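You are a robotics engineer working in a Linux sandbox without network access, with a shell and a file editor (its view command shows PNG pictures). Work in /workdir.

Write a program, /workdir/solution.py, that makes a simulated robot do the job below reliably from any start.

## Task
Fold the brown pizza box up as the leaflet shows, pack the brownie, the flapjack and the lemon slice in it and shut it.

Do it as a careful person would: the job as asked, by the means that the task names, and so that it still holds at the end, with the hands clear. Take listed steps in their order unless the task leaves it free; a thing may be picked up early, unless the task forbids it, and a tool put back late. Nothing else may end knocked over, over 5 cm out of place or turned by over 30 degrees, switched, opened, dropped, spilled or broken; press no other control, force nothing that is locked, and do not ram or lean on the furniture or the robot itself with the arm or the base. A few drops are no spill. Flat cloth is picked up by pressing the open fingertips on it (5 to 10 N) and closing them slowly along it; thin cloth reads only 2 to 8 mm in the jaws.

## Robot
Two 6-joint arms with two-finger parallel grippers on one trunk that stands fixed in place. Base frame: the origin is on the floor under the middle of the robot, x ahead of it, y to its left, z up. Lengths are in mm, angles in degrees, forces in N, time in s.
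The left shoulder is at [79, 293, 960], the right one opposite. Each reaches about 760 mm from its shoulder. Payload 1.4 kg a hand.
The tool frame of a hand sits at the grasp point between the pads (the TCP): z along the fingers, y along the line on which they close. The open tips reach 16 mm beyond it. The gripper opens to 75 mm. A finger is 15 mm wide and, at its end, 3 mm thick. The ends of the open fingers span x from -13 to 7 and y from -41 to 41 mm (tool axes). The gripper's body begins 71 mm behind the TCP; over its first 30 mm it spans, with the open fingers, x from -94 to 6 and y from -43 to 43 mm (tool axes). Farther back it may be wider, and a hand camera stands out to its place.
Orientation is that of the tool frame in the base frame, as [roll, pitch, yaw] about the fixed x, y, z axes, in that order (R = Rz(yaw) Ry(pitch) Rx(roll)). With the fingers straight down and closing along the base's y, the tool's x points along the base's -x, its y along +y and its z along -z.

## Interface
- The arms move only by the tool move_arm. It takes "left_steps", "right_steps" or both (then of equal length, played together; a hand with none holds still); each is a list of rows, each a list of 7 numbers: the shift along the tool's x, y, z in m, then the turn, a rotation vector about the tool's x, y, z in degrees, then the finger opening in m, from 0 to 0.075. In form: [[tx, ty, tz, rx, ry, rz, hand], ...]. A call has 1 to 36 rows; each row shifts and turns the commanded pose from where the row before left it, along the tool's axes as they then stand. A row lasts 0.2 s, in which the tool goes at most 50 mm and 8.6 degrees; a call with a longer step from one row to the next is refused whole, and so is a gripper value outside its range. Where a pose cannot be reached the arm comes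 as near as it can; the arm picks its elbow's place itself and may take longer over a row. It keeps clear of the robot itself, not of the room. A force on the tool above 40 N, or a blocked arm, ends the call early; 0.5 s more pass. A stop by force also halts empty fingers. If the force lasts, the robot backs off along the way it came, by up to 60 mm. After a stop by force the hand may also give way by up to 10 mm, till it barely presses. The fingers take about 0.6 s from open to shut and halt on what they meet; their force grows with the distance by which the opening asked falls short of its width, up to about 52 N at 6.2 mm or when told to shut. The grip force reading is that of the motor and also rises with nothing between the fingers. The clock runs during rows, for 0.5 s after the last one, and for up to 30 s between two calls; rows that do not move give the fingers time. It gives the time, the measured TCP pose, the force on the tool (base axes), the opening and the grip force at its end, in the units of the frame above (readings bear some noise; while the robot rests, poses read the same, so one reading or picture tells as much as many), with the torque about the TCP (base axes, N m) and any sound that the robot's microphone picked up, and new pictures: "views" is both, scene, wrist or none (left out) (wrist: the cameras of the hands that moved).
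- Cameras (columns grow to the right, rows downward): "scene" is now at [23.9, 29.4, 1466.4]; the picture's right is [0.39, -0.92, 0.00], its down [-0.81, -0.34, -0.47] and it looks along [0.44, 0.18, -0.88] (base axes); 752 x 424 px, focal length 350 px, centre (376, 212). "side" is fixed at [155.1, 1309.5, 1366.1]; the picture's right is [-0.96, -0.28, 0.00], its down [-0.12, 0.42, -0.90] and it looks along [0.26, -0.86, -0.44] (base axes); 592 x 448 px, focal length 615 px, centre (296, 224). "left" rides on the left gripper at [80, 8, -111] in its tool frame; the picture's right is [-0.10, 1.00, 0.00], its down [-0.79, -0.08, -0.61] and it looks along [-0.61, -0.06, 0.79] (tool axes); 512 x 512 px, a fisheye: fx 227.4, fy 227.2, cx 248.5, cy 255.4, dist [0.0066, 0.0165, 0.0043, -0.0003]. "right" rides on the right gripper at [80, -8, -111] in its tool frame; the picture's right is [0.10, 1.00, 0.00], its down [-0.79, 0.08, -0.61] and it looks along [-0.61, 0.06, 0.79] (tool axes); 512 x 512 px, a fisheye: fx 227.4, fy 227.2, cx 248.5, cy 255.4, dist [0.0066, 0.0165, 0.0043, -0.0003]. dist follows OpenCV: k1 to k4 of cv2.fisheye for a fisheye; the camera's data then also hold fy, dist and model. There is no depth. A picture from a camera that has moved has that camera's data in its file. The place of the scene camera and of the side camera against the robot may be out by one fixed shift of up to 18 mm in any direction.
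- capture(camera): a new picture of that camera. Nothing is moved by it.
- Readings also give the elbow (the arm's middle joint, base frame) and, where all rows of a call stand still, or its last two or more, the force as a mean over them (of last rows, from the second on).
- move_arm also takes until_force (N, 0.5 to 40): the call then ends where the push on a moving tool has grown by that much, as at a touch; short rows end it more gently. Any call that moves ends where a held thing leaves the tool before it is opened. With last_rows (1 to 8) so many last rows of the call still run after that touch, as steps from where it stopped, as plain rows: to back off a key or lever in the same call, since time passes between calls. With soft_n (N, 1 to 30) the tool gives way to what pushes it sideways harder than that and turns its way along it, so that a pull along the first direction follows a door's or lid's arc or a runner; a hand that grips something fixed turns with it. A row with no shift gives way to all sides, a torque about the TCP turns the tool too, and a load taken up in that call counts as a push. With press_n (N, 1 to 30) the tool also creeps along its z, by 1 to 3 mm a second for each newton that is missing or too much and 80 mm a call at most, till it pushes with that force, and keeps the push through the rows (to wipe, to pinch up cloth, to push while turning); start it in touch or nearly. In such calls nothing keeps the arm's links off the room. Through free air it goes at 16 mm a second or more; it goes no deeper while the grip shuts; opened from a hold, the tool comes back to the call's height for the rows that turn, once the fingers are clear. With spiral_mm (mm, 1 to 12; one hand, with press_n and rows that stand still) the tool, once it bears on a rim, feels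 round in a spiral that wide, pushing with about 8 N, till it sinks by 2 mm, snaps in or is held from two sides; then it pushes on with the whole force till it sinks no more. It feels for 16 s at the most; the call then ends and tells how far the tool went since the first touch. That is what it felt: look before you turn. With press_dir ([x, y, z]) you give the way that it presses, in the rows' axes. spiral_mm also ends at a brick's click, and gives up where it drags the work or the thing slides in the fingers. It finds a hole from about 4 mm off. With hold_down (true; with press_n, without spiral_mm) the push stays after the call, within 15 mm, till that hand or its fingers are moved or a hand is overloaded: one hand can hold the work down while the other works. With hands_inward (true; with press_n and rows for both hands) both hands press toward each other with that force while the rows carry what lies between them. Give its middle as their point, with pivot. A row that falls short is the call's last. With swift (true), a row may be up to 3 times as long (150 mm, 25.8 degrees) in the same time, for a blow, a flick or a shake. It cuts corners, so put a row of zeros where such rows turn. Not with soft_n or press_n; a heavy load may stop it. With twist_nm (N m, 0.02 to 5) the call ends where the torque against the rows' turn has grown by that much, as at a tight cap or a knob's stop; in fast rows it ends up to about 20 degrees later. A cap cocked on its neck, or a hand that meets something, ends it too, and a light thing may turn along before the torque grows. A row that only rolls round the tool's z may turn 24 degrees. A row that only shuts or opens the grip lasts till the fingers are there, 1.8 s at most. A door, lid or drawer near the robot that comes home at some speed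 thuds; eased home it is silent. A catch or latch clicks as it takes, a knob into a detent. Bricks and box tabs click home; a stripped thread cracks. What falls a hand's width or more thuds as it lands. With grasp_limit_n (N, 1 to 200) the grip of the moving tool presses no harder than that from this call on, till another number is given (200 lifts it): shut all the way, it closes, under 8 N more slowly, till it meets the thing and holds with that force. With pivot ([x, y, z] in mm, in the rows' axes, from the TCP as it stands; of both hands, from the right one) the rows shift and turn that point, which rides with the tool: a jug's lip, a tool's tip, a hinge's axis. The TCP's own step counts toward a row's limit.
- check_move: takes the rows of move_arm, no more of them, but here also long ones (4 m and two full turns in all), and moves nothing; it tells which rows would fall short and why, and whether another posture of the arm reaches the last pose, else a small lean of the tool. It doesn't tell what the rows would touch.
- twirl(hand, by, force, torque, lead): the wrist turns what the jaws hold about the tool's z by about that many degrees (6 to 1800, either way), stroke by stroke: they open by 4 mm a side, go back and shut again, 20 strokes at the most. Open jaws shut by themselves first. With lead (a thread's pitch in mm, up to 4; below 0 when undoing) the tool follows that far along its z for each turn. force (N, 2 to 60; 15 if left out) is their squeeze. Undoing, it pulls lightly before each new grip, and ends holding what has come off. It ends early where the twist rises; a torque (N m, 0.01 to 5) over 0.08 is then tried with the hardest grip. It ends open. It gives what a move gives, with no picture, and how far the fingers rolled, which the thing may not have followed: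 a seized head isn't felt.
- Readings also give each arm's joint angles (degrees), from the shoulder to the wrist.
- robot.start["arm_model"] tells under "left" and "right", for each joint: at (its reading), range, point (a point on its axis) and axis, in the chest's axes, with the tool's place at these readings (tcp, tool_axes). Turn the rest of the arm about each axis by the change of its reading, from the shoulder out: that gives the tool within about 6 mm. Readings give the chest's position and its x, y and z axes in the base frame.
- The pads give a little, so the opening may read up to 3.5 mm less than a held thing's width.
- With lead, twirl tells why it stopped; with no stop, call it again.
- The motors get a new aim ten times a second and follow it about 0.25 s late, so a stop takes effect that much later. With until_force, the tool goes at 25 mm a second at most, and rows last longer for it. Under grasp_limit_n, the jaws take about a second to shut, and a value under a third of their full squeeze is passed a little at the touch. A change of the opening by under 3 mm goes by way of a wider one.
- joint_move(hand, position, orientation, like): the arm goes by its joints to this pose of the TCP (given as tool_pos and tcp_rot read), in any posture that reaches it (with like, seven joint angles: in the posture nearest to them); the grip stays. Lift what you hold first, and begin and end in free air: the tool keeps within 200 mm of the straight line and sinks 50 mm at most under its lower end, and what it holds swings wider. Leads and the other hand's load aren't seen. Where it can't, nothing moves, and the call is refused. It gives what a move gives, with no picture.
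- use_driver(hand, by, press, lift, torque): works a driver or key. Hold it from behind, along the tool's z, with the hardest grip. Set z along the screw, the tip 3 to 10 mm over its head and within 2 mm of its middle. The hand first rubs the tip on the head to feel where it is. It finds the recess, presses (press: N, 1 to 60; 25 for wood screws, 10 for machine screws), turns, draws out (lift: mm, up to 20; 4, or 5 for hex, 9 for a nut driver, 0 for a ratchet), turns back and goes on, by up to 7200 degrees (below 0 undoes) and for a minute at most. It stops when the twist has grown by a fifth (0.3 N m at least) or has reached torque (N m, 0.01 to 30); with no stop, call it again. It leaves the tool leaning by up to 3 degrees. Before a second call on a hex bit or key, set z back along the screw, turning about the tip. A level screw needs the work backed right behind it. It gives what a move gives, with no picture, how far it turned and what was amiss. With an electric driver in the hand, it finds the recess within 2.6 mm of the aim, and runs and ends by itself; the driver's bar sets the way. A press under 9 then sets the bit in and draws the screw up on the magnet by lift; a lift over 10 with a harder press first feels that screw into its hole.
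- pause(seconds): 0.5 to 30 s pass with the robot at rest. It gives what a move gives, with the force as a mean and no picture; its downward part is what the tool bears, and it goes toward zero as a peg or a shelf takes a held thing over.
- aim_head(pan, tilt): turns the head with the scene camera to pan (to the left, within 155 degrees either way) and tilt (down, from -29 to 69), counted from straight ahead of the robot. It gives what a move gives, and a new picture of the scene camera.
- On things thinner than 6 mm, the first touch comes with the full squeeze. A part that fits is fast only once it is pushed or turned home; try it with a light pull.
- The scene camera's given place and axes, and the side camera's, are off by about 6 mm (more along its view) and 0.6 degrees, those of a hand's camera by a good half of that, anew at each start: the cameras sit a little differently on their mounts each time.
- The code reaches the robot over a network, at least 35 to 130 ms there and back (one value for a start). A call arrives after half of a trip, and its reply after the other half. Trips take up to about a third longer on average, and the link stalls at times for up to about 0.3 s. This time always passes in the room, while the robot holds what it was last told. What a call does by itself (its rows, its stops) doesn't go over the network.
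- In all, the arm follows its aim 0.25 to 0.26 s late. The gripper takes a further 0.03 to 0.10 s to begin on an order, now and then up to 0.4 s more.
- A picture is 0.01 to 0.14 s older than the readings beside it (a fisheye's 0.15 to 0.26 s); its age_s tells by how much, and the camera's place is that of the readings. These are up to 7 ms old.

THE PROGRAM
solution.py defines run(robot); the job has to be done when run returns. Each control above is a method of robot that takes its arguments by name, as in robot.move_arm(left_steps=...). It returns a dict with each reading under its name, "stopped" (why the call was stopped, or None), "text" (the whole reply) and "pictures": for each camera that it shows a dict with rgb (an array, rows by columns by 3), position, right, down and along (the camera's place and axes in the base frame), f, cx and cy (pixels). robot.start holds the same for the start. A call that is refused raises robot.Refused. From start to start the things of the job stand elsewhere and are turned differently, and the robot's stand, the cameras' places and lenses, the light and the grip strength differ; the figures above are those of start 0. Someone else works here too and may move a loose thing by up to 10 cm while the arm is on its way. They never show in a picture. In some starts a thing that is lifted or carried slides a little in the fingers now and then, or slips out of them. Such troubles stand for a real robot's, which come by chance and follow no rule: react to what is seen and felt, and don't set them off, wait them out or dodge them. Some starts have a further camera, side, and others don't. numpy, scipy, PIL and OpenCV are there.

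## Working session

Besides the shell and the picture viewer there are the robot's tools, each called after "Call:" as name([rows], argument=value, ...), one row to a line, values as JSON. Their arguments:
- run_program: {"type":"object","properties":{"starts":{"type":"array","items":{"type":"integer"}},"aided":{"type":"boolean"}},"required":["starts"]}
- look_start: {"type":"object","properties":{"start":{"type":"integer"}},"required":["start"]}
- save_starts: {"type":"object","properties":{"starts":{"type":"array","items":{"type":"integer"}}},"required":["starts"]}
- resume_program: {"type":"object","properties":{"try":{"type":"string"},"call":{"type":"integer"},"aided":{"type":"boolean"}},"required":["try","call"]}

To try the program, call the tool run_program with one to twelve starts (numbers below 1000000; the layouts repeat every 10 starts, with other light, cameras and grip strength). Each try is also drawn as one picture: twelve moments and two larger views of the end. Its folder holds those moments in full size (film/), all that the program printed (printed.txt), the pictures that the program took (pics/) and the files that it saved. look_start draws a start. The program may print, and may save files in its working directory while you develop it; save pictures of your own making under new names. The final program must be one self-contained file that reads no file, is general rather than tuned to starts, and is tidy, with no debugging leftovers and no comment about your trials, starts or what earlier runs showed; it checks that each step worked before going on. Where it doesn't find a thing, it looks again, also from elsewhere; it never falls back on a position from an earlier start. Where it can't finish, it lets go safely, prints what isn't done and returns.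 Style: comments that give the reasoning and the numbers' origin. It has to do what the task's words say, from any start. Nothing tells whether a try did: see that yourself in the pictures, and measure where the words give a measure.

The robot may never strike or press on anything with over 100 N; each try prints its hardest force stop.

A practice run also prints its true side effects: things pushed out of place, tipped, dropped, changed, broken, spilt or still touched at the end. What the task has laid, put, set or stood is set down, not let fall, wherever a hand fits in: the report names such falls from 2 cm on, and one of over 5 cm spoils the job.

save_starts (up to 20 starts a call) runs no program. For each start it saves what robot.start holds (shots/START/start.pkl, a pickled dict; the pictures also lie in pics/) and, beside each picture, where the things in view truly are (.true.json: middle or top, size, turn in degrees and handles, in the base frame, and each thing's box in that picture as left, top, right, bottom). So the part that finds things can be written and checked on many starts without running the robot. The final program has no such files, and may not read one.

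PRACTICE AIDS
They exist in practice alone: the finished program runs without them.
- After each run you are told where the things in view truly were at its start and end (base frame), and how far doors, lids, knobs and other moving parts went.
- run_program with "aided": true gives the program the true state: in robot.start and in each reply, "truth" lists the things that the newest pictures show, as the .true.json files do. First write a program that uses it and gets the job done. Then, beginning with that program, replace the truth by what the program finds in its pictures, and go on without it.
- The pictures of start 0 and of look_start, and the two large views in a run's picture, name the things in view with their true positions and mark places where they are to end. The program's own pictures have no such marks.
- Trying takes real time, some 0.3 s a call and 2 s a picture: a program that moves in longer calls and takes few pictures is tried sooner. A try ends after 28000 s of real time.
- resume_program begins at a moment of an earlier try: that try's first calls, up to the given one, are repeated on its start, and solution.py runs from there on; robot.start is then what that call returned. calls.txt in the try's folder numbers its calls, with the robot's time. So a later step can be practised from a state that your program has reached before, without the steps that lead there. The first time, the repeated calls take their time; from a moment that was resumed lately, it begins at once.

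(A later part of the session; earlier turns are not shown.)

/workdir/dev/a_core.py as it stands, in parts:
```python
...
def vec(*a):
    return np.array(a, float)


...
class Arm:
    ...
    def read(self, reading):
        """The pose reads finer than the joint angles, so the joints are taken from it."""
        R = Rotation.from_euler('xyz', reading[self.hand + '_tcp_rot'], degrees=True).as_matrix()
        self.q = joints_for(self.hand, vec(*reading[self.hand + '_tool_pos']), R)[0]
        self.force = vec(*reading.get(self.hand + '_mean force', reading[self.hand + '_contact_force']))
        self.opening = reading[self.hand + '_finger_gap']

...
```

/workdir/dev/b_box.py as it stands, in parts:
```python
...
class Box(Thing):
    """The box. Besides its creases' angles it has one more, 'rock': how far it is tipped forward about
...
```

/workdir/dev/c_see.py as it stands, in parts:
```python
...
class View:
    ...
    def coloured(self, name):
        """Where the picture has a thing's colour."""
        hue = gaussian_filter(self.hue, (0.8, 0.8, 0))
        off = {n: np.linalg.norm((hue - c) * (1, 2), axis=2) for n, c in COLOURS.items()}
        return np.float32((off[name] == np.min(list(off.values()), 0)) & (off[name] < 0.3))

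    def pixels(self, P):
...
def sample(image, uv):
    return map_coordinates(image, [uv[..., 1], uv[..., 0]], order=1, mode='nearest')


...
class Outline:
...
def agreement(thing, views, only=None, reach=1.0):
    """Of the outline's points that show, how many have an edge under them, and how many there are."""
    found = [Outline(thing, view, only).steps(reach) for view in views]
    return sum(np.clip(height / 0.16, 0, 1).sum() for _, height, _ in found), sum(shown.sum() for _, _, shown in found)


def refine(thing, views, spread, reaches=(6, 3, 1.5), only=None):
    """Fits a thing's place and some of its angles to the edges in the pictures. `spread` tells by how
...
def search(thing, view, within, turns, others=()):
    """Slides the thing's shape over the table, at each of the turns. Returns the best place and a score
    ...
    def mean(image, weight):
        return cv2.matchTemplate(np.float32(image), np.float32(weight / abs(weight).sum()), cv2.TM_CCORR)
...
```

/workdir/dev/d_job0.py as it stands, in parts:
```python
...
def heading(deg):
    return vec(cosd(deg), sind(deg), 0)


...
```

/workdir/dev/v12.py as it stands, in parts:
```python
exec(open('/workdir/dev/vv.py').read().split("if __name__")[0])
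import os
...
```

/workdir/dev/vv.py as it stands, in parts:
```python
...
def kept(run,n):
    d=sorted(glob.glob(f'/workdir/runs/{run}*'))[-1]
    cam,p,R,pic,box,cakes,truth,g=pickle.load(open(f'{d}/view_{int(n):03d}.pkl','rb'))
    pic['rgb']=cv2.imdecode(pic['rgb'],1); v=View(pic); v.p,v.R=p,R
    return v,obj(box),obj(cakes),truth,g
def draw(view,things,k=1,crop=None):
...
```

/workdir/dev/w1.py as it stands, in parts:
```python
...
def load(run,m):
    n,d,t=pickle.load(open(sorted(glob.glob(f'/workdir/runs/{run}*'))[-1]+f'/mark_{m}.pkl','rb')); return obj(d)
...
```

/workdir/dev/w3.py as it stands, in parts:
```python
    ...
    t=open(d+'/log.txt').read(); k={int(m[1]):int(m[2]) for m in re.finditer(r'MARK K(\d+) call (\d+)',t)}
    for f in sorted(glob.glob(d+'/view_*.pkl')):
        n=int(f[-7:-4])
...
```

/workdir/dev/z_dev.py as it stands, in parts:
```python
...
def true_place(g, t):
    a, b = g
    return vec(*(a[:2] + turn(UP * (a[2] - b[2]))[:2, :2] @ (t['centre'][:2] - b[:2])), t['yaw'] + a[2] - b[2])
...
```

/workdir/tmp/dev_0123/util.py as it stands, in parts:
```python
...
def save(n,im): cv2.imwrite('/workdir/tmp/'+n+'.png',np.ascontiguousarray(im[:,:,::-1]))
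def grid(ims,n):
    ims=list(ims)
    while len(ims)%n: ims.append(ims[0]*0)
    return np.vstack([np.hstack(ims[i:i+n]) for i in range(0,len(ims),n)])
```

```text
truly, at the start (base frame, mm): brown pizza box middle [458.0, 228.0, 741.0], turned -4.0 degrees; brownie middle [405.0, -169.0, 750.0], turned -7.0 degrees; brown pizza box inside top [458.0, 230.0, 743.0], turned -4.0 degrees; flapjack middle [408.0, -67.0, 750.0], turned -80.0 degrees; lemon slice middle [685.0, -142.0, 750.0], turned 64.0 degrees; brown pizza box left side middle [340.0, 236.0, 741.0], turned to 0.0 degrees (shut 90.0, open 0.0); brown pizza box left front ear middle [332.0, 114.0, 741.0], turned to -0.0 degrees (shut 90.0, open 0.0); brown pizza box front wall middle [450.0, 105.0, 741.0], turned to -0.0 degrees (shut 90.0, open 0.0); brown pizza box wall top middle [448.0, 75.0, 741.0], turned to -0.0 degrees (shut 90.0, open 0.0); brown pizza box inner wall middle [446.0, 46.0, 741.0], turned to -0.0 degrees (shut 90.0, open 0.0); brown pizza box left back ear middle [348.0, 358.0, 741.0], turned to 0.0 degrees (shut 90.0, open 0.0); brown pizza box back wall middle [466.0, 351.0, 741.0], turned to -0.0 degrees (shut 90.0, open 0.0); brown pizza box right side middle [576.0, 220.0, 741.0], turned to 0.0 degrees (shut 90.0, open 0.0); brown pizza box right front ear middle [567.0, 98.0, 741.0], turned to -0.0 degrees (shut 90.0, open 0.0); brown pizza box right back ear middle [584.0, 342.0, 741.0], turned to 0.0 degrees (shut 90.0, open 0.0); brown pizza box left lid wing middle [367.0, 480.0, 741.0], turned to 0.0 degrees (shut 90.0, open 0.0)
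truly, at the end (base frame, mm): brown pizza box middle [420.0, 82.0, 741.0], turned 6.0 degrees; brownie middle [403.0, 142.0, 753.0], turned 4.0 degrees; brown pizza box inside top [420.0, 84.0, 743.0], turned 6.0 degrees; flapjack middle [415.0, 101.0, 753.0], turned -178.0 degrees; lemon slice middle [408.0, 43.0, 753.0], turned 7.0 degrees; brown pizza box left back ear middle [348.0, 169.0, 768.0], turned to 89.6 degrees (shut 90.0, open 0.0); brown pizza box back wall middle [410.0, 178.0, 768.0], turned to 89.7 degrees (shut 90.0, open 0.0); brown pizza box right back ear middle [473.0, 181.0, 768.0], turned to 89.6 degrees (shut 90.0, open 0.0); brown pizza box lid middle [419.0, 87.0, 791.0], turned to 92.4 degrees (shut 90.0, open 0.0); brown pizza box left lid wing middle [333.0, 76.0, 770.0], turned to 90.1 degrees (shut 90.0, open 0.0); brown pizza box left side middle [329.0, 73.0, 768.0], turned to 89.5 degrees (shut 90.0, open 0.0); brown pizza box right lid wing middle [506.0, 93.0, 770.0], turned to 89.5 degrees (shut 90.0, open 0.0); brown pizza box right side middle [511.0, 91.0, 768.0], turned to 89.5 degrees (shut 90.0, open 0.0); brown pizza box wall top middle [429.0, -11.0, 795.0], turned to 81.4 degrees (shut 90.0, open 0.0); brown pizza box left front ear middle [367.0, -17.0, 768.0], turned to 89.6 degrees (shut 90.0, open 0.0); brown pizza box lid flap middle [429.0, -4.0, 766.0], turned to 87.8 degrees (shut 90.0, open 0.0)
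truly, parts that move: brown pizza box left side turns from 90 (shut) to 0 (open) degrees: 0 at the start, 0 to 143.3 on the way, 89.5 at the end; brown pizza box left front ear turns from 90 (shut) to 0 (open) degrees: -0 at the start, -19.8 to 152.6 on the way, 89.6 at the end; brown pizza box front wall turns from 90 (shut) to 0 (open) degrees: -0 at the start, -0.1 to 90.4 on the way, 89.5 at the end; brown pizza box wall top turns from 90 (shut) to 0 (open) degrees: -0 at the start, -0.2 to 96.4 on the way, 81.4 at the end; brown pizza box inner wall turns from 90 (shut) to 0 (open) degrees: -0 at the start, -0 to 110.5 on the way, 97.7 at the end; brown pizza box left back ear turns from 90 (shut) to 0 (open) degrees: 0 at the start, -19.7 to 154.6 on the way, 89.6 at the end; brown pizza box back wall turns from 90 (shut) to 0 (open) degrees: -0 at the start, -5.4 to 90.5 on the way, 89.7 at the end; brown pizza box right side turns from 90 (shut) to 0 (open) degrees: 0 at the start, 0 to 145.8 on the way, 89.5 at the end
moving the flapjack aside: a move was cut short: stopped in row 1 (right hand): the force on the tool passed its limit at 40 N (the readings are from after the stop); the commanded pose is now the measured one
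packing the brownie: a move was cut short: stopped in row 8 (right hand): the held thing left the tool; the commanded pose is now the measured one
packing the lemon slice: INDUCED drop (3, (-22, -60), 0)
The box is folded, packed and shut.

start 86: the program ran to its end; ended at 903 s after 394 calls; force stops 0; side effects: brownie was dropped, not set down; brownie was let fall 5 cm into its place; picture: runs/081_start86/film.png
truly, at the start (base frame, mm): brown pizza box middle [492.0, 44.0, 741.0], turned 18.0 degrees; brownie middle [371.0, -211.0, 750.0], turned 83.0 degrees; brown pizza box inside top [492.0, 46.0, 743.0], turned 18.0 degrees; flapjack middle [484.0, -273.0, 750.0], turned -77.0 degrees; lemon slice middle [611.0, -240.0, 750.0], turned 16.0 degrees; brown pizza box left back ear middle [342.0, 124.0, 741.0], turned to 0.0 degrees (shut 90.0, open 0.0); brown pizza box left side middle [380.0, 7.0, 741.0], turned to 0.0 degrees (shut 90.0, open 0.0); brown pizza box left lid wing middle [314.0, 243.0, 741.0], turned to 0.0 degrees (shut 90.0, open 0.0); brown pizza box back wall middle [454.0, 161.0, 741.0], turned to -0.0 degrees (shut 90.0, open 0.0); brown pizza box lid middle [417.0, 273.0, 741.0], turned to 0.0 degrees (shut 90.0, open 0.0); brown pizza box left front ear middle [418.0, -109.0, 741.0], turned to -0.0 degrees (shut 90.0, open 0.0); brown pizza box right back ear middle [567.0, 197.0, 741.0], turned to 0.0 degrees (shut 90.0, open 0.0); brown pizza box front wall middle [531.0, -73.0, 741.0], turned to -0.0 degrees (shut 90.0, open 0.0); brown pizza box lid flap middle [382.0, 381.0, 741.0], turned to 0.0 degrees (shut 90.0, open 0.0); brown pizza box right side middle [605.0, 81.0, 741.0], turned to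 0.0 degrees (shut 90.0, open 0.0); brown pizza box right lid wing middle [519.0, 310.0, 741.0], turned to 0.0 degrees (shut 90.0, open 0.0)
truly, at the end (base frame, mm): brown pizza box middle [431.0, 29.0, 741.0], turned 23.0 degrees; brownie middle [458.0, -79.0, 760.0], turned 23.0 degrees; brown pizza box inside top [431.0, 31.0, 743.0], turned 23.0 degrees; flapjack middle [484.0, -273.0, 750.0], turned -77.0 degrees; lemon slice middle [611.0, -240.0, 750.0], turned 16.0 degrees; brown pizza box lid flap middle [325.0, 284.0, 908.0], turned to 68.4 degrees (shut 90.0, open 0.0); brown pizza box lid middle [350.0, 225.0, 829.0], turned to 5.8 degrees (shut 90.0, open 0.0); brown pizza box right lid wing middle [434.0, 249.0, 847.0], turned to 89.3 degrees (shut 90.0, open 0.0); brown pizza box left lid wing middle [273.0, 182.0, 847.0], turned to 89.5 degrees (shut 90.0, open 0.0); brown pizza box back wall middle [386.0, 139.0, 756.0], turned to 33.5 degrees (shut 90.0, open 0.0); brown pizza box right back ear middle [453.0, 141.0, 769.0], turned to 87.6 degrees (shut 90.0, open 0.0); brown pizza box left back ear middle [338.0, 89.0, 769.0], turned to 94.6 degrees (shut 90.0, open 0.0); brown pizza box left front ear middle [409.0, -81.0, 769.0], turned to 89.6 degrees (shut 90.0, open 0.0)
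truly, parts that move: brown pizza box left back ear turns from 90 (shut) to 0 (open) degrees: 0 at the start, -11.2 to 161.3 on the way, 94.6 at the end; brown pizza box left side turns from 90 (shut) to 0 (open) degrees: 0 at the start, 0 to 140.1 on the way, 88.7 at the end; brown pizza box left lid wing turns from 90 (shut) to 0 (open) degrees: 0 at the start, 0 to 151.8 on the way, 89.5 at the end; brown pizza box back wall turns from 90 (shut) to 0 (open) degrees: -0 at the start, -2.5 to 34.9 on the way, 33.5 at the end; brown pizza box lid turns from 90 (shut) to 0 (open) degrees: 0 at the start, -1.3 to 19.3 on the way, 5.8 at the end; brown pizza box left front ear turns from 90 (shut) to 0 (open) degrees: -0 at the start, -11.2 to 150 on the way, 89.6 at the end; brown pizza box right back ear turns from 90 (shut) to 0 (open) degrees: 0 at the start, -17.5 to 148.2 on the way, 87.6 at the end; brown pizza box front wall turns from 90 (shut) to 0 (open) degrees: -0 at the start, -0.1 to 90.8 on the way, 89.6 at the end
packing the brownie: a move was cut short: stopped in row 8 (right hand): the held thing left the tool; the commanded pose is now the measured one
packing the brownie: INDUCED drop (1, (-22, -93), 0)
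checking on packing the brownie: the brownie is nowhere to be seen
pack the cakes: the brownie is nowhere to be seen
Not done: pack the cakes; shut the lid
```

```bash
cd /workdir; ./sum 081 110; ./lg 081_start89 170 | awk '/MARK K1 /{f=1} f' | grep -v settle | head -50
```

```text
081_start75 K10 call 626 t 1350.6
      1 !! find the box the hand cameras do not find the flat box
      1 !! packing the brownie INDUCED drop (2, (-50, -135), -30)
081_start76 M call 328 t 772.2
      1 !! packing the brownie INDUCED drop (1, (-22, -93), 0)
      2 !! packing the brownie the brownie is not where it was
      1 !! checking on packing the brownie the brownie is nowhere to be seen
      1 !! packing the brownie the brownie has slid in the fingers
      1 !! checking on packing the brownie the brownie is nowhere to be seen
      1 !! packing the brownie the brownie is not where it was
      1 !! checking on packing the brownie the brownie is nowhere to be seen
      1 !! packing the brownie the brownie is not where it was
      1 !! checking on packing the brownie the brownie is nowhere to be seen
      3 !! packing the brownie the brownie is not where it was
      1 !! pack the cakes packing the brownie did not work
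081_start77 K10 call 544 t 1201.5
      1 !! packing the lemon slice a move was cut short: stopped in row 8 (right hand): the held thing left the tool; 
      1 !! packing the flapjack INDUCED drop (3, (-22, -38), 0)
081_start78 K10 call 515 t 1100.4
      1 !! packing the brownie INDUCED drop (1, (-125, -120), -70)
081_start80 K10 call 536 t 1134.2
      1 !! packing the brownie a move was cut short: stopped in row 8 (right hand): the held thing left the tool; the 
      1 !! packing the lemon slice INDUCED drop (3, (-22, -60), 0)
081_start82 K10 call 499 t 1077.6
      1 !! packing the brownie INDUCED drop (2, (-30, -62), -12)
081_start83 K10 call 516 t 1134.9
      1 !! locking the front wall INDUCED 120.0
081_start84 K10 call 500 t 1094.4
      1 !! packing the flapjack INDUCED drop (1, (15, -55), -20)
081_start86 M call 334 t 790.9
      1 !! packing the brownie a move was cut short: stopped in row 8 (right hand): the held thing left the tool; the 
      1 !! packing the brownie INDUCED drop (1, (-22, -93), 0)
      1 !! checking on packing the brownie the brownie is nowhere to be seen
      1 !! pack the cakes the brownie is nowhere to be seen
081_start89 K1 call 19 t 35.8
      1 !! moving the brownie aside a move was cut short: stopped in row 8 (right hand): the held thing left the tool;
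      3 !! make room for folding the brownie is nowhere to be seen
081_start90 K10 call 547 t 1149.0
      1 !! moving the flapjack aside a move was cut short: stopped in row 1 (right hand): the force on the tool passed
      1 !! packing the brownie a move was cut short: stopped in row 8 (right hand): the held thing left the tool; the 
      1 !! packing the lemon slice INDUCED drop (3, (-22, -60), 0)
081_start91 K10 call 503 t 1087.0
      1 !! packing the flapjack a move was cut short: stopped in row 8 (right hand): the held thing left the tool; the
      1 !! packing the lemon slice INDUCED drop (3, (-5, -45), 8)
== MARK K1 call 19 t 35.8
 cake brownie 0.76
 cake flapjack 0.86
 cake lemon slice 0.80
V 22 found brownie [398.1 -136.2 -80.6] err [-1.2 0.2 0.7]
V 22 found flapjack [552.8 -149.5 51.3] err [-1.6 -1.1 -0.5]
V 22 found lemon slice [692.6 -128.4 -87.4] err [-1.6 0.2 -1.2]
clear [brownie] [(brownie, False, array([313., -230., 90.]))]
 cake brownie 0.82
V 24 hover brownie [398.2 -134.5 -81.9] err [-1.1 1.9 -0.6]
 cake brownie 0.69
V 27 low brownie [398.5 -133.1 -81.8] err [-0.8 3.3 -0.6]
 31 round r at [-151. -242.4 7.] miss [1.5 0.7 0.4] F [0.1 0.3 -2.2] gap 64.8
 32 cake grip 11.6 gap 40.2 tips [-129.6 -244.7 7.7] [-169.8 -243.4 7.3] F [-0.4 0.5 -1.1]
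 # 33 [stopped in row 8 (right hand) the held thing left the tool; the commanded pose is now the measured one]
!! moving the brownie aside a move was cut short stopped in row 8 (right hand) the held thing left the tool; the commanded pose is now the measured one
 cake brownie 0.35
 cake flapjack 0.86
 cake lemon slice 0.81
V 39 found flapjack [552.8 -149.5 51.3] err [-1.6 -1.1 -0.4]
V 39 found lemon slice [692.6 -128.4 -87.4] err [-1.6 0.2 -1.1]
 cake brownie 0.19
 cake brownie 0.37
 cake brownie 0.37
!! make room for folding the brownie is nowhere to be seen
 cake brownie 0.41
 cake flapjack 0.86
 cake lemon slice 0.81
V 49 found flapjack [552.8 -149.5 51.3] err [-1.6 -1.1 -0.4]
V 49 found lemon slice [692.6 -128.4 -87.4] err [-1.6 0.2 -1.1]
 cake brownie 0.16
 cake brownie 0.35
 cake brownie 0.36
!! make room for folding the brownie is nowhere to be seen
 cake brownie 0.27
 cake flapjack 0.86
 cake lemon slice 0.81
V 59 found flapjack [552.8 -149.5 51.4] err [-1.6 -1.1 -0.4]
V 59 found lemon slice [692.6 -128.4 -87.4] err [-1.6 0.2 -1.2]
 cake brownie 0.13
 cake brownie 0.36
 cake brownie 0.37
!! make room for folding the brownie is nowhere to be seen
```

```bash
cd /workdir; for s in 77 91; do ./lg 081_start$s 130 | awk '/INDUCED/{f=1} /MARK M1/{f=0} f' | grep -vE 'settle|fit ' | head -36; echo; done; cat dev/vv.py
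```

```text
!! packing the flapjack INDUCED drop (3, (-22, -38), 0)
V 473 look [420.3 18.6 23.1] err [-0.2 -4.5 -1.1] front 90/90 top 80/80 inner 100/99 back 26/28 lid 7/ flap 68/70 side+ 90/89 fe+ 
 cake lemon slice 0.84
V 474 inside lemon slice [387.8 77.5 20.4] err [2.4 1.2 -0.8]
 cake brownie 0.75
V 474 inside brownie [409.8 39.7 23.8] err [-0.3 -1.2 5.6]
 cake flapjack 0.84
V 474 inside flapjack [424.1 -21.2 23.6] err [1.8 -5.3 -0.6]
 cake flapjack 0.89
V 476 hover flapjack [423.7 -19.6 23.1] err [1.3 -3.7 -1.1]
 cake flapjack 0.89
V 481 low flapjack [422.3 -17.7 24.1] err [-0. -1.9 -0.1]
 482 round r at [-23. -35.8 9.9] miss [0.9 0.7 0.5] F [0.6 -0.3 2.3] gap 56
 483 cake grip 12 gap 39.7 tips [-23.9 -55.3 8.3] [-24.3 -15.6 8.3] F [-0. -0.3 3.]
 confirm [-1.7 2.6 0.2] [-1.7 2.6 0.2] [301, 301, 253]
 slid -12
 491 laid grip 12.3 gap 39.7 tips [-17.4 -58.2 8.7] [-17.4 -18.5 8.5] F [-1. -1.2 2.6]
V 496 look [419.8 21.9 23.7] err [-0.8 -1.2 -0.5] front 90/90 top 80/80 inner 100/99 back 27/28 lid 6/ flap 68/70 side+ 90/89 fe+ 
 cake lemon slice 0.82
V 497 inside lemon slice [383.9 80.2 21.3] err [-1.6 3.8 0.1]
 cake brownie 0.73
V 497 inside brownie [403.9 42.9 21.6] err [-6.3 2. 3.5]
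 cake flapjack 0.83
V 497 inside flapjack [428.9 -17. 23.3] err [0.6 -2.3 -0.9]

!! packing the lemon slice INDUCED drop (3, (-5, -45), 8)
V 416 look [423.6 14.7 22.4] err [-0.6 -3.6 -0.8] front 90/90 top 80/80 inner 100/99 back 29/30 lid 5/ flap 68/68 side+ 90/89 fe+ 
 cake brownie 0.64
V 417 inside brownie [378.7 64.3 26.9] err [-0.3 -3.8 -6.3]
 cake flapjack 0.83
V 417 inside flapjack [410.4 31.8 22.1] err [-0.7 -1.4 -3.1]
 cake lemon slice 0.89
V 417 inside lemon slice [444.3 -20. 31.] err [4. -4.3 -0.2]
 cake lemon slice 0.87
V 419 hover lemon slice [443.8 -15.3 31.8] err [3.5 0.4 0.6]
 422 pressed r at [5.3 -35.9 22.4] miss [-1.9 -0.5 -1.3] F [4.3 1.9 11.7] gap 0.1
 423 drawn r at [-12.2 -38.9 23.7] miss [-2.2 -0.9 0.1] F [7.5 1.2 4.9] gap 0.1
V 426 look [424.3 17.5 22.9] err [0.1 -0.7 -0.2] front 90/90 top 80/80 inner 100/99 back 29/30 lid 5/ flap 68/68 side+ 90/89 fe+ 9
 cake brownie 0.64
V 427 inside brownie [375.3 70.5 32.9] err [-3.7 2.4 -0.2]
 cake flapjack 0.85
V 427 inside flapjack [410.7 34.9 22.4] err [-0.4 1.7 -2.8]
 cake lemon slice 0.87
V 427 inside lemon slice [433.1 -25.3 31.3] err [4.7 -0.6 0.1]
 cake lemon slice 0.85
V 429 hover lemon slice [430.9 -29.6 31.] err [2.6 -4.9 -0.1]
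 cake lemon slice 0.87
V 434 low lemon slice [433.8 -22. 28.2] err [5.5 2.8 -3.]
 438 round r at [-23.9 -48.1 8.8] miss [0.3 -0.4 -0.6] F [-6.6 0.5 2.9] gap 56.1
 439 cake grip 11 gap 40.3 tips [-20.3 -74.9 7.5] [-26. -35. 6.7] F [-4.4 -0.1 1.7]
 confirm [3.4 -5. 1.1] [0.7 2.2 0.7] [297, 272, 283]
 slid -21
 446 laid grip 10.4 gap 40.1 tips [-29.9 -58.4 6.4] [-29.9 -18.3 6.2] F [-0.3 -2.2 5.5]
V 451 look [425.7 13. 24.] err [-0.5 -1.3 -0.2] front 90/90 top 80/80 inner 100/99 back 29/30 lid 5/ flap 68/68 side+ 90/89 fe+ 90
 cake brownie 0.66
V 452 inside brownie [378.6 60.8 33.5] err [-1.4 -2.3 -0.6]
 cake flapjack 0.77
V 452 inside flapjack [411.3 30. 23.1] err [-1.8 0.8 -3.1]
 cake lemon slice 0.87
V 452 inside lemon slice [428.3 -25. 23.9] err [4. -1.2 -0.3]

# vv.py RUN n n n ... : draws kept views with the model of that moment
exec(''.join(open('/workdir/dev/'+f).read() for f in ['a_core.py','b_box.py','c_see.py','d_job0.py','z_dev.py']))
import glob,sys
from util import save,grid
LOG=print
def kept(run,n):
    d=sorted(glob.glob(f'/workdir/runs/{run}*'))[-1]
    cam,p,R,pic,box,cakes,truth,g=pickle.load(open(f'{d}/view_{int(n):03d}.pkl','rb'))
    pic['rgb']=cv2.imdecode(pic['rgb'],1); v=View(pic); v.p,v.R=p,R
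    return v,obj(box),obj(cakes),truth,g
def draw(view,things,k=1,crop=None):
    im=(255*(view.rgb/np.percentile(view.rgb,99)).clip(0,1)**.8).astype(np.uint8)
    im=cv2.resize(im,None,fx=k,fy=k,interpolation=cv2.INTER_CUBIC)
    for t in things:
        L=Outline(t,view); f,h,s=L.steps(1.5)
        for uv,hh,ss in zip(L.uv,h,s): cv2.circle(im,tuple(((uv+.5)*k-.5).round().astype(int).tolist()),0 if k<2 else 1,(0,255,0) if hh>.1 else (255,0,0) if ss else (0,0,255),-1)
    if 'dist' in view.lens: im=im[::-1,::-1]
    else: im=im[:,120:632]; im=np.pad(im,((0,88),(0,0),(0,0))) if k==1 else im
    return np.ascontiguousarray(im if crop is None else im[crop[1]*k:crop[3]*k,crop[0]*k:crop[2]*k])
if __name__=='__main__' and sys.argv[0]=='vv.py':
    ims=[]
    for n in sys.argv[2:]:
        v,b,c,t,g=kept(sys.argv[1],n); im=draw(v,[b]); cv2.putText(im,n,(3,14),0,.5,(255,255,0),1); ims.append(im)
    save('a',grid(ims,min(3,len(ims))))
```

```bash
cd /workdir; for d in runs/07[2-9]_* runs/08[01]_*; do grep -B4 -E '^!! (packing|moving).*held thing' $d/log.txt | grep -E 'cake grip|^!!|round' | tr -s ' ' | cut -c1-100 | sed "s|^|${d#runs/} |" ; done | grep -v ' round' | cut -c1-120; cd dev; python3 - <<'EOF'
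exec(open('/workdir/dev/vv.py').read().split("if __name__")[0])
ims=[]
for run,n in (('081_start89',24),('081_start89',43),('081_start89',45),('081_start86',None),('081_start76',None)):
    d=sorted(glob.glob(f'/workdir/runs/{run}*'))[-1]
    ns=sorted(int(f[-7:-4]) for f in glob.glob(d+'/view_*.pkl'))
    n = ns[-2] if n is None else min(ns,key=lambda k:abs(k-n))
    v,b,c,t,g=kept(run,n); im=draw(v,[]); cv2.putText(im,run+' %d'%n,(3,14),0,.5,(255,0,0),1); ims.append(im); print(run,n,t.get('brownie'))
save('a',grid(ims,3))
EOF
```

```text
072_start39  363 cake grip 12.6 gap 39.9 tips [-188.7 -200.3 7.1] [-225.5 -184.9 7. ] F [ 2.1 -0.8 -0.8]
072_start39 !! packing the brownie a move was cut short: stopped in row 8 (right hand): the held thing left the 
075_start40  433 cake grip 13.4 gap 40.2 tips [-108.4 -165.8 5.1] [ -89.3 -130.4 5.6] F [ 1.6 -0.5 -1.1]
075_start40 !! packing the brownie a move was cut short: stopped in row 8 (right hand): the held thing left the 
075_start40  515 cake grip 14.2 gap 39.9 tips [ 42.2 -231.6 6.6] [ 13.2 -204.2 6.6] F [-1.4 0.1 2.6]
075_start40 !! packing the lemon slice a move was cut short: stopped in row 8 (right hand): the held thing left 
075_start47  35 cake grip 16.3 gap 39.7 tips [-203.3 -405.8 4.7] [-242.8 -400.9 4.7] F [ 3.5 1.2 -0.8]
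075_start47 !! moving the brownie aside a move was cut short: stopped in row 8 (right hand): the held thing left
077_start56  521 cake grip 14.9 gap 39.8 tips [ -80.3 -278.1 5. ] [ -40.9 -283.9 5. ] F [-0.2 0.9 2.6]
077_start56 !! packing the flapjack a move was cut short: stopped in row 17 (right hand): the held thing left th
078_start62  344 cake grip 14.7 gap 39.7 tips [-186. -305.7 5.3] [-199.2 -268.2 5.3] F [-3.4 1. 1.6]
078_start62 !! packing the brownie a move was cut short: stopped in row 8 (right hand): the held thing left the 
080_start64  365 cake grip 16.0 gap 39.6 tips [-183.3 -123.8 4.8] [-148.2 -105.5 4.8] F [ 0.2 -0.2 2.9]
080_start64 !! packing the brownie a move was cut short: stopped in row 11 (right hand): the held thing left the
080_start70  30 cake grip 14.2 gap 40.0 tips [ -17.1 -309.4 5.3] [ -56. -318.7 5.4] F [ 2.2 1.7 -0.5]
080_start70 !! moving the flapjack aside a move was cut short: stopped in row 8 (right hand): the held thing lef
080_start70  437 cake grip 12.3 gap 40.2 tips [ 20.6 -270.1 2.8] [ -5.1 -239.2 2.6] F [-3.9 0.9 1.6]
080_start70 !! packing the lemon slice a move was cut short: stopped in row 11 (right hand): the held thing left
080_start72  426 cake grip 11.7 gap 40.2 tips [ -14.8 -349.7 8.9] [ -52.5 -335.7 8.2] F [ 1. 0.1 -1.1]
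080_start72 !! packing the lemon slice a move was cut short: stopped in row 8 (right hand): the held thing left 
081_start77  384 cake grip 12.7 gap 39.7 tips [-121.8 -234.4 7.5] [-158.3 -218.9 7.3] F [-0.9 -0.3 -0.9]
081_start77 !! packing the lemon slice a move was cut short: stopped in row 8 (right hand): the held thing left 
081_start80  355 cake grip 11.1 gap 39.9 tips [-109.8 -178.1 7.7] [ -90.1 -143.4 7.5] F [ 0.6 0.2 -1.4]
081_start80 !! packing the brownie a move was cut short: stopped in row 8 (right hand): the held thing left the 
081_start86  345 cake grip 14.3 gap 40.0 tips [-135.6 -214.6 7.5] [-170.3 -194.6 7.7] F [-0.1 0.5 -1.3]
081_start86 !! packing the brownie a move was cut short: stopped in row 8 (right hand): the held thing left the 
081_start89  32 cake grip 11.6 gap 40.2 tips [-129.6 -244.7 7.7] [-169.8 -243.4 7.3] F [-0.4 0.5 -1.1]
081_start89 !! moving the brownie aside a move was cut short: stopped in row 8 (right hand): the held thing left
081_start90  364 cake grip 10.1 gap 39.8 tips [-103.6 -166. 6.8] [ -83.7 -131.5 6.8] F [-2.6 -0.5 1.3]
081_start90 !! packing the brownie a move was cut short: stopped in row 8 (right hand): the held thing left the 
081_start91  357 cake grip 13.8 gap 39.8 tips [ 18.8 -260.2 5.7] [ 10.4 -221.3 5.8] F [-1.1 -0.1 -1.1]
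081_start91 !! packing the flapjack a move was cut short: stopped in row 8 (right hand): the held thing left the
081_start89 24 {'name': 'brownie', 'centre': [409.0, -139.0, 750.0], 'size': [100.0, 40.0, 21.0], 'yaw': -82.0, 'tilt': 0, 'foot_top_z': [740.0, 761.0]}
081_start89 43 {'name': 'brownie', 'centre': [451.0, -158.0, 750.0], 'size': [100.0, 40.0, 21.0], 'yaw': -89.0, 'tilt': 180, 'foot_top_z': [740.0, 761.0]}
081_start89 45 {'name': 'brownie', 'centre': [451.0, -158.0, 750.0], 'size': [100.0, 40.0, 21.0], 'yaw': -89.0, 'tilt': 180, 'foot_top_z': [740.0, 761.0]}
081_start86 391 {'name': 'brownie', 'centre': [458.0, -79.0, 760.0], 'size': [100.0, 40.0, 21.0], 'yaw': 23.0, 'tilt': 90, 'foot_top_z': [740.0, 780.0]}
081_start76 498 {'name': 'brownie', 'centre': [479.0, -177.0, 750.0], 'size': [100.0, 40.0, 21.0], 'yaw': 49.0, 'tilt': 180, 'foot_top_z': [740.0, 761.0]}grep: runs/073_start28/log.txt: No such file or directory
```

View /workdir/tmp/a.png

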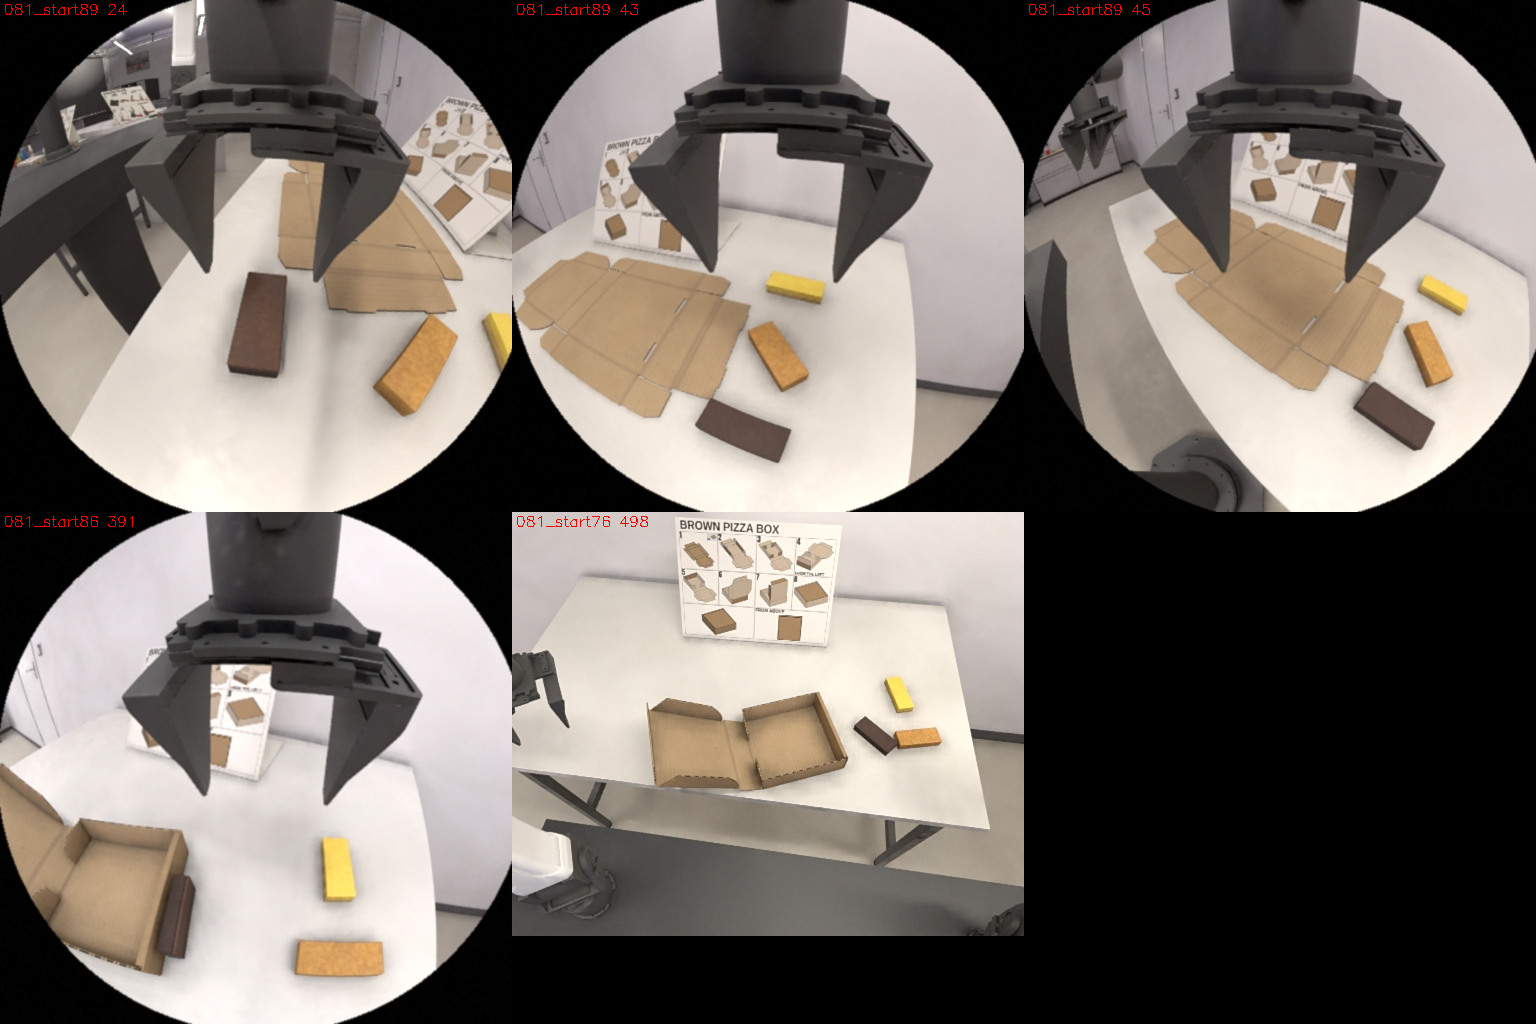

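```bash
cd /workdir/dev; cat > /tmp/tl.py <<'EOF'
exec(open('/workdir/dev/vv.py').read().split("if __name__")[0])
import os,re
for d in sorted(glob.glob('/workdir/runs/07[2-9]_*')+glob.glob('/workdir/runs/08[01]_*')):
    if not os.path.exists(d+'/log.txt'): continue
    L=open(d+'/log.txt').read().split('\n'); n=0
    for l in L:
        m=re.match(r'\s*(?:V |# )?(\d+) ',l)
        if m: n=int(m[1])
        m=re.match(r'!! (?:packing|moving) the (brownie|flapjack|lemon slice).*(held thing|INDUCED drop)',l)
        if m:
            ns=sorted(int(f[-7:-4]) for f in glob.glob(d+'/view_*.pkl'))
            def tr(k): return pickle.load(open(f'{d}/view_{k:03d}.pkl','rb'))[6].get(m[1])
            b=next((tr(k) for k in ns[::-1] if k<=n and tr(k)),None); k,a=next(((k,tr(k)) for k in ns if k>n+1 and tr(k)),(0,None))
            if a and b: print(d[14:],m[1],m[2][:4],k,'moved',np.subtract(a['centre'],b['centre']),'yaw',a['yaw']-b['yaw'],'tilt',a['tilt'])
# colours of the brownie, right way up and upside down
for run,ns in (('081_start89',(22,24,39,41,43,45)),('081_start76',(498,)),('081_start86',(391,))):
  for n in ns:
    try: v,b,c,t,g=kept(run,n)
    except FileNotFoundError: continue
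    if 'brownie' not in t: continue
    p=true_place(g,t['brownie']); P=np.array([[*(p[:2]+a*heading(p[2])[:2]+w*heading(p[2]+90)[:2]),t['brownie']['foot_top_z'][1]] for a in range(-30,31,5) for w in (-5,0,5)])
    uv=v.pixels(P); print(run,n,t['brownie']['tilt'],[round(float(np.median(sample(x,uv))),2) for x in (v.hue[...,0],v.hue[...,1],v.blue)], 'own',sample(v.coloured('brownie'),uv).mean().round(2),'robot',sample(v.robot,uv).mean().round(2))
EOF
python3 /tmp/tl.py
```

```text
Traceback (most recent call last):
  File "/tmp/tl.py", line 1, in <module>
    exec(open('/workdir/dev/vv.py').read().split("if __name__")[0])
    ~~~~^^^^^^^^^^^^^^^^^^^^^^^^^^^^^^^^^^^^^^^^^^^^^^^^^^^^^^^^^^^
  File "<string>", line 4, in <module>
ModuleNotFoundError: No module named 'util'
```

```bash
cd /workdir/dev; PYTHONPATH=. python3 /tmp/tl.py
```

```text
Traceback (most recent call last):
  File "/tmp/tl.py", line 1, in <module>
    exec(open('/workdir/dev/vv.py').read().split("if __name__")[0])
    ~~~~^^^^^^^^^^^^^^^^^^^^^^^^^^^^^^^^^^^^^^^^^^^^^^^^^^^^^^^^^^^
  File "<string>", line 2, in <module>
  File "<string>", line 4, in <module>
ModuleNotFoundError: No module named 'cv2'
```

```bash
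cd /workdir/dev; PYTHONPATH=.:$PYTHONPATH python3 /tmp/tl.py
```

```text
072_start39 brownie held 369 moved [ 26. -37.   0.] yaw 32.0 tilt 0
075_start40 brownie held 439 moved [-11.  19.   0.] yaw -14.0 tilt 0
075_start40 lemon slice held 521 moved [ 0. -4.  0.] yaw 6.0 tilt 0
075_start47 brownie held 41 moved [-1. -3.  0.] yaw -6.0 tilt 0
077_start56 flapjack held 528 moved [-62. 257.   3.] yaw 95.0 tilt 0
078_start61 brownie INDU 342 moved [-14. 272.  82.] yaw -71.0 tilt 0
078_start62 brownie held 350 moved [ -7. -14.   0.] yaw 8.0 tilt 0
078_start71 brownie INDU 332 moved [-13. 268.  82.] yaw -69.0 tilt 0
078_start74 flapjack INDU 337 moved [-66. 208.  81.] yaw -287.0 tilt 0
080_start64 brownie held 372 moved [34. 32.  0.] yaw -25.0 tilt 0
080_start70 flapjack held 36 moved [-4. -2.  0.] yaw 1.0 tilt 0
080_start70 lemon slice held 444 moved [-91. 170.  24.] yaw -47.0 tilt 0
080_start72 lemon slice held 432 moved [ 0. -1.  0.] yaw -1.0 tilt 0
081_start75 brownie INDU 513 moved [95. 26.  0.] yaw -6.0 tilt 0
081_start76 brownie INDU 345 moved [109.  35.   0.] yaw -33.0 tilt 180
081_start77 lemon slice held 390 moved [ 0. -1.  0.] yaw 0.0 tilt 0
081_start77 flapjack INDU 473 moved [-78. 148.   3.] yaw -75.0 tilt 0
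081_start78 brownie INDU 377 moved [-65.  23.  12.] yaw 265.0 tilt 12
081_start80 brownie held 361 moved [-2. -2.  0.] yaw -1.0 tilt 0
081_start80 lemon slice INDU 450 moved [-78. 112.   3.] yaw -44.0 tilt 0
081_start82 brownie INDU 373 moved [ 63. 270.   3.] yaw -25.0 tilt 0
081_start84 flapjack INDU 351 moved [ 24. 216.   3.] yaw -305.0 tilt 0
081_start86 brownie held 351 moved [-2.  0.  0.] yaw 1.0 tilt 0
081_start86 brownie INDU 372 moved [ 89. 132.  10.] yaw -61.0 tilt 90
081_start89 brownie held 39 moved [ 42. -19.   0.] yaw -7.0 tilt 180
081_start90 brownie held 370 moved [-1.  2.  0.] yaw -2.0 tilt 0
081_start90 lemon slice INDU 458 moved [-86. 114.   3.] yaw -42.0 tilt 0
081_start91 flapjack held 363 moved [-1. -2.  0.] yaw -2.0 tilt 0
081_start91 lemon slice INDU 416 moved [-89. 204.   3.] yaw 12.0 tilt 0
081_start89 22 0 [0.41, 0.28, -1.16] own 1.0 robot 0.0
081_start89 24 0 [0.42, 0.29, -1.44] own 1.0 robot 0.0
081_start89 39 180 [0.28, 0.2, -1.27] own 0.0 robot 0.0
081_start89 41 180 [0.29, 0.22, -1.49] own 0.49 robot 0.0
081_start89 43 180 [0.27, 0.21, -1.36] own 0.24 robot 0.0
081_start89 45 180 [0.28, 0.21, -1.36] own 0.22 robot 0.0
081_start76 498 180 [0.3, 0.21, -1.39] own 0.29 robot 0.0
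081_start86 391 90 [0.25, 0.19, -1.58] own 0.21 robot 0.0
```

```bash
cd /workdir; ./lg 081_start75 150 | head -42 | grep -v settle | cut -c1-110; echo; ./lg 081_start90 260 | grep -B12 -m1 '^!! moving'; grep -n -A3 -B3 '^!! moving' runs/081_start90/log.txt | head -0; sed -n 26,36p runs/081_start90/calls.txt | cut -c1-150
```

```text
left tip [2.5 -0.2 -3.4] fit [0.93, 0.93]
left tip [2.5 -0.6 -4.4] fit [0.98, 0.98]
left tip [1.7 0.5 -3.9] fit [0.89, 0.89]
right tip [0.1 -1.6 -3.2] fit [0.94, 0.94]
right tip [1.6 -1.9 -5.6] fit [0.79]
right tip [-0.7 -1.7 -3.1] fit [0.96, 0.96]
left tip [2.6 -0. -3.9] fit [0.93, 0.93]
left tip [2.6 -0.9 -4.2] fit [0.98, 0.98]
left tip [2.1 0.6 -3.7] fit [0.9, 0.9]
right tip [-0.6 -1.3 -3.3] fit [0.93, 0.93]
right tip [0.4 -1.2 -3.4] fit [0.79]
right tip [-0.9 -1.2 -2.4] fit [0.96, 0.96]
left tip [2.3 0. -3.6] fit [0.94, 0.94]
left tip [2.6 -0.9 -4.3] fit [0.99, 0.99]
left tip [2.3 0.6 -4.1] fit [0.89, 0.89]
right tip [0. -1.3 -3.1] fit [0.94, 0.94]
right tip [0.8 -1.4 -3.4] fit [0.78]
right tip [-0.9 -1.4 -3.1] fit [0.97, 0.97]
!! find the box the hand cameras do not find the flat box
left tip [2.8 0.1 -4.2] fit [0.93, 0.93]
left tip [2.9 -0.8 -4.] fit [0.98, 0.98]
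left tip [2.4 0.7 -3.7] fit [0.9, 0.9]
right tip [-0.2 -1.8 -3.2] fit [0.94, 0.94]
right tip [0.7 -1.5 -3.4] fit [0.78]
right tip [-0.7 -1.4 -3.] fit [0.97, 0.97]
left tip [3.2 0.3 -4.2] fit [0.93, 0.93]
left tip [2.6 -0.9 -4.4] fit [0.98, 0.98]
left tip [2.3 0.1 -3.8] fit [0.89, 0.89]
right tip [-0.2 -1.8 -3.2] fit [0.94, 0.94]
right tip [0.8 -1.8 -4.5] fit [0.78]
right tip [-0.8 -1.6 -2.9] fit [0.96, 0.96]
resid [1.6 0.9 1.3 0.3 1. 2.9]
gauge [-8.9 5.6 0.5] edges 284 -257 scene True fingers [2.5 0. -2.] [-0.2 -1.5 -1.2]
== MARK K1 call 83 t 167.7
 cake brownie 0.77
 cake flapjack 0.75
 cake lemon slice 0.88
V 86 found brownie [402.3 -146.1 -4.8] err [-0.8 -1.1 -1.3]
V 86 found flapjack [389.7 -20.4 -53.1] err [-0.3 -1.3 1.4]
V 86 found lemon slice [520.3 -40.7 -18.1] err [-1.8 -2.7 1.4]
clear [flapjack, lemon slice] [(flapjack, False, array([349., -230., 0.])), (lemon slice, True, array([519. , 
 cake flapjack 0.80

V 29 low flapjack [403.4 -62.2 -80.1] err [-10.6 -4.5 -0.6]
 settle [-0. -2. -0.5]
 settle [1.9 -1.3 0.3]
 settle [0.4 -0.8 -1.4]
 33 round r at [-37.1 -318. 5.8] miss [-2.2 -1.3 -0.8] F [0.5 -0.2 -2.7] gap 64.8
 34 cake grip 11.7 gap 39.9 tips [-17.1 -313.3 6.2] [-56. -322.2 6.3] F [0.4 -0.2 -1.3]
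 settle [-4. -0.6 2.5]
 settle [-0.8 1.6 -1.8]
 settle [0.8 -3. 1.3]
 40 laid grip 11.9 gap 39.9 tips [-84.5 -507.1 9.3] [-124.4 -509.2 9.8] F [0.2 -1. 11.6]
 # 41 [stopped in row 1 (right hand) the force on the tool passed its limit at 40 N (the readings are from after the stop); the commanded pose is now the measured one]
 ## [left_tool_pos [270.6, 419.6, 979.6], left_contact_force [0, -0.6, -1.5], left_finger_gap 75.1, left_joint angles [-29, 0.2, 0, 104, 72.7, 91.1, 0.7], right_tool_pos [339, -263.6, 759], right_contact_force [-0.9, -0.2, 3.8], right_finger_gap 49.7, right_jo
!! moving the flapjack aside a move was cut short stopped in row 1 (right hand) the force on the tool passed its limit at 40 N (the readings are from after the stop); the commanded pose is now the measured one
26 45.6 s move_arm
27 46.8 s move_arm
28 48.0 s move_arm
29 48.0 s capture
30 49.9 s move_arm
31 51.0 s move_arm
32 52.2 s move_arm
33 53.4 s move_arm
34 56.9 s move_arm
35 59.1 s move_arm
36 61.4 s move_arm
```

```bash
cd /workdir/dev; cat > /tmp/t75.py <<'EOF'
exec(open('/workdir/dev/vv.py').read().split("if __name__")[0])
d=glob.glob('/workdir/runs/081_start75')[0]
last=None; ims=[]
for f in sorted(glob.glob(d+'/view_*.pkl')):
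    n=int(f[-7:-4])
    if n>84: break
    if pickle.load(open(f,'rb'))[0]!='scene': continue
    v,b,c,t,g=kept('081_start75',n)
    blank,score=search(Box(480,150,0),v,vec(220,320),np.arange(-60,61,5))
    r=refine(blank,[v],{'place':(20,20,10)},(4,2,1.5))
    o=refine(last,[v],{'place':(20,20,10)},(4,2,1.5)) if last else r
    print(n,blank.place,round(score,2),r.place,agreement(r,[v]),o.place,agreement(o,[v]))
    last=r
    if len(ims)<2: ims.append(draw(v,[r],2)[150:650])
save('a',grid(ims,2))
EOF
PYTHONPATH=.:$PYTHONPATH python3 /tmp/t75.py
```

```text
4 [494. 313.  20.] 0.6 [491.57 313.44  20.9 ] (267.7765, 326) [491.57 313.44  20.9 ] (267.7765, 326)
19 [494. 313.  20.] 0.6 [490.49 319.02  20.7 ] (256.0057, 329) [490.49 319.02  20.7 ] (256.01807, 329)
34 [494. 313.  20.] 0.6 [491.14 315.75  20.82] (268.40448, 326) [491.11 316.06  20.81] (267.87497, 326)
49 [494. 313.  20.] 0.6 [490.47 318.81  20.68] (258.3466, 329) [490.44 318.88  20.68] (258.05585, 329)
53 [494. 313.  20.] 0.6 [490.39 318.91  20.69] (255.77881, 328) [490.3  319.17  20.69] (253.67038, 328)
68 [494. 313.  20.] 0.6 [491.43 314.52  20.89] (268.8713, 327) [490.3  319.    20.68] (256.04105, 329)
83 [494. 313.  20.] 0.6 [491.35 314.23  20.92] (268.0485, 324) [490.79 317.32  20.75] (264.52124, 327)
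```

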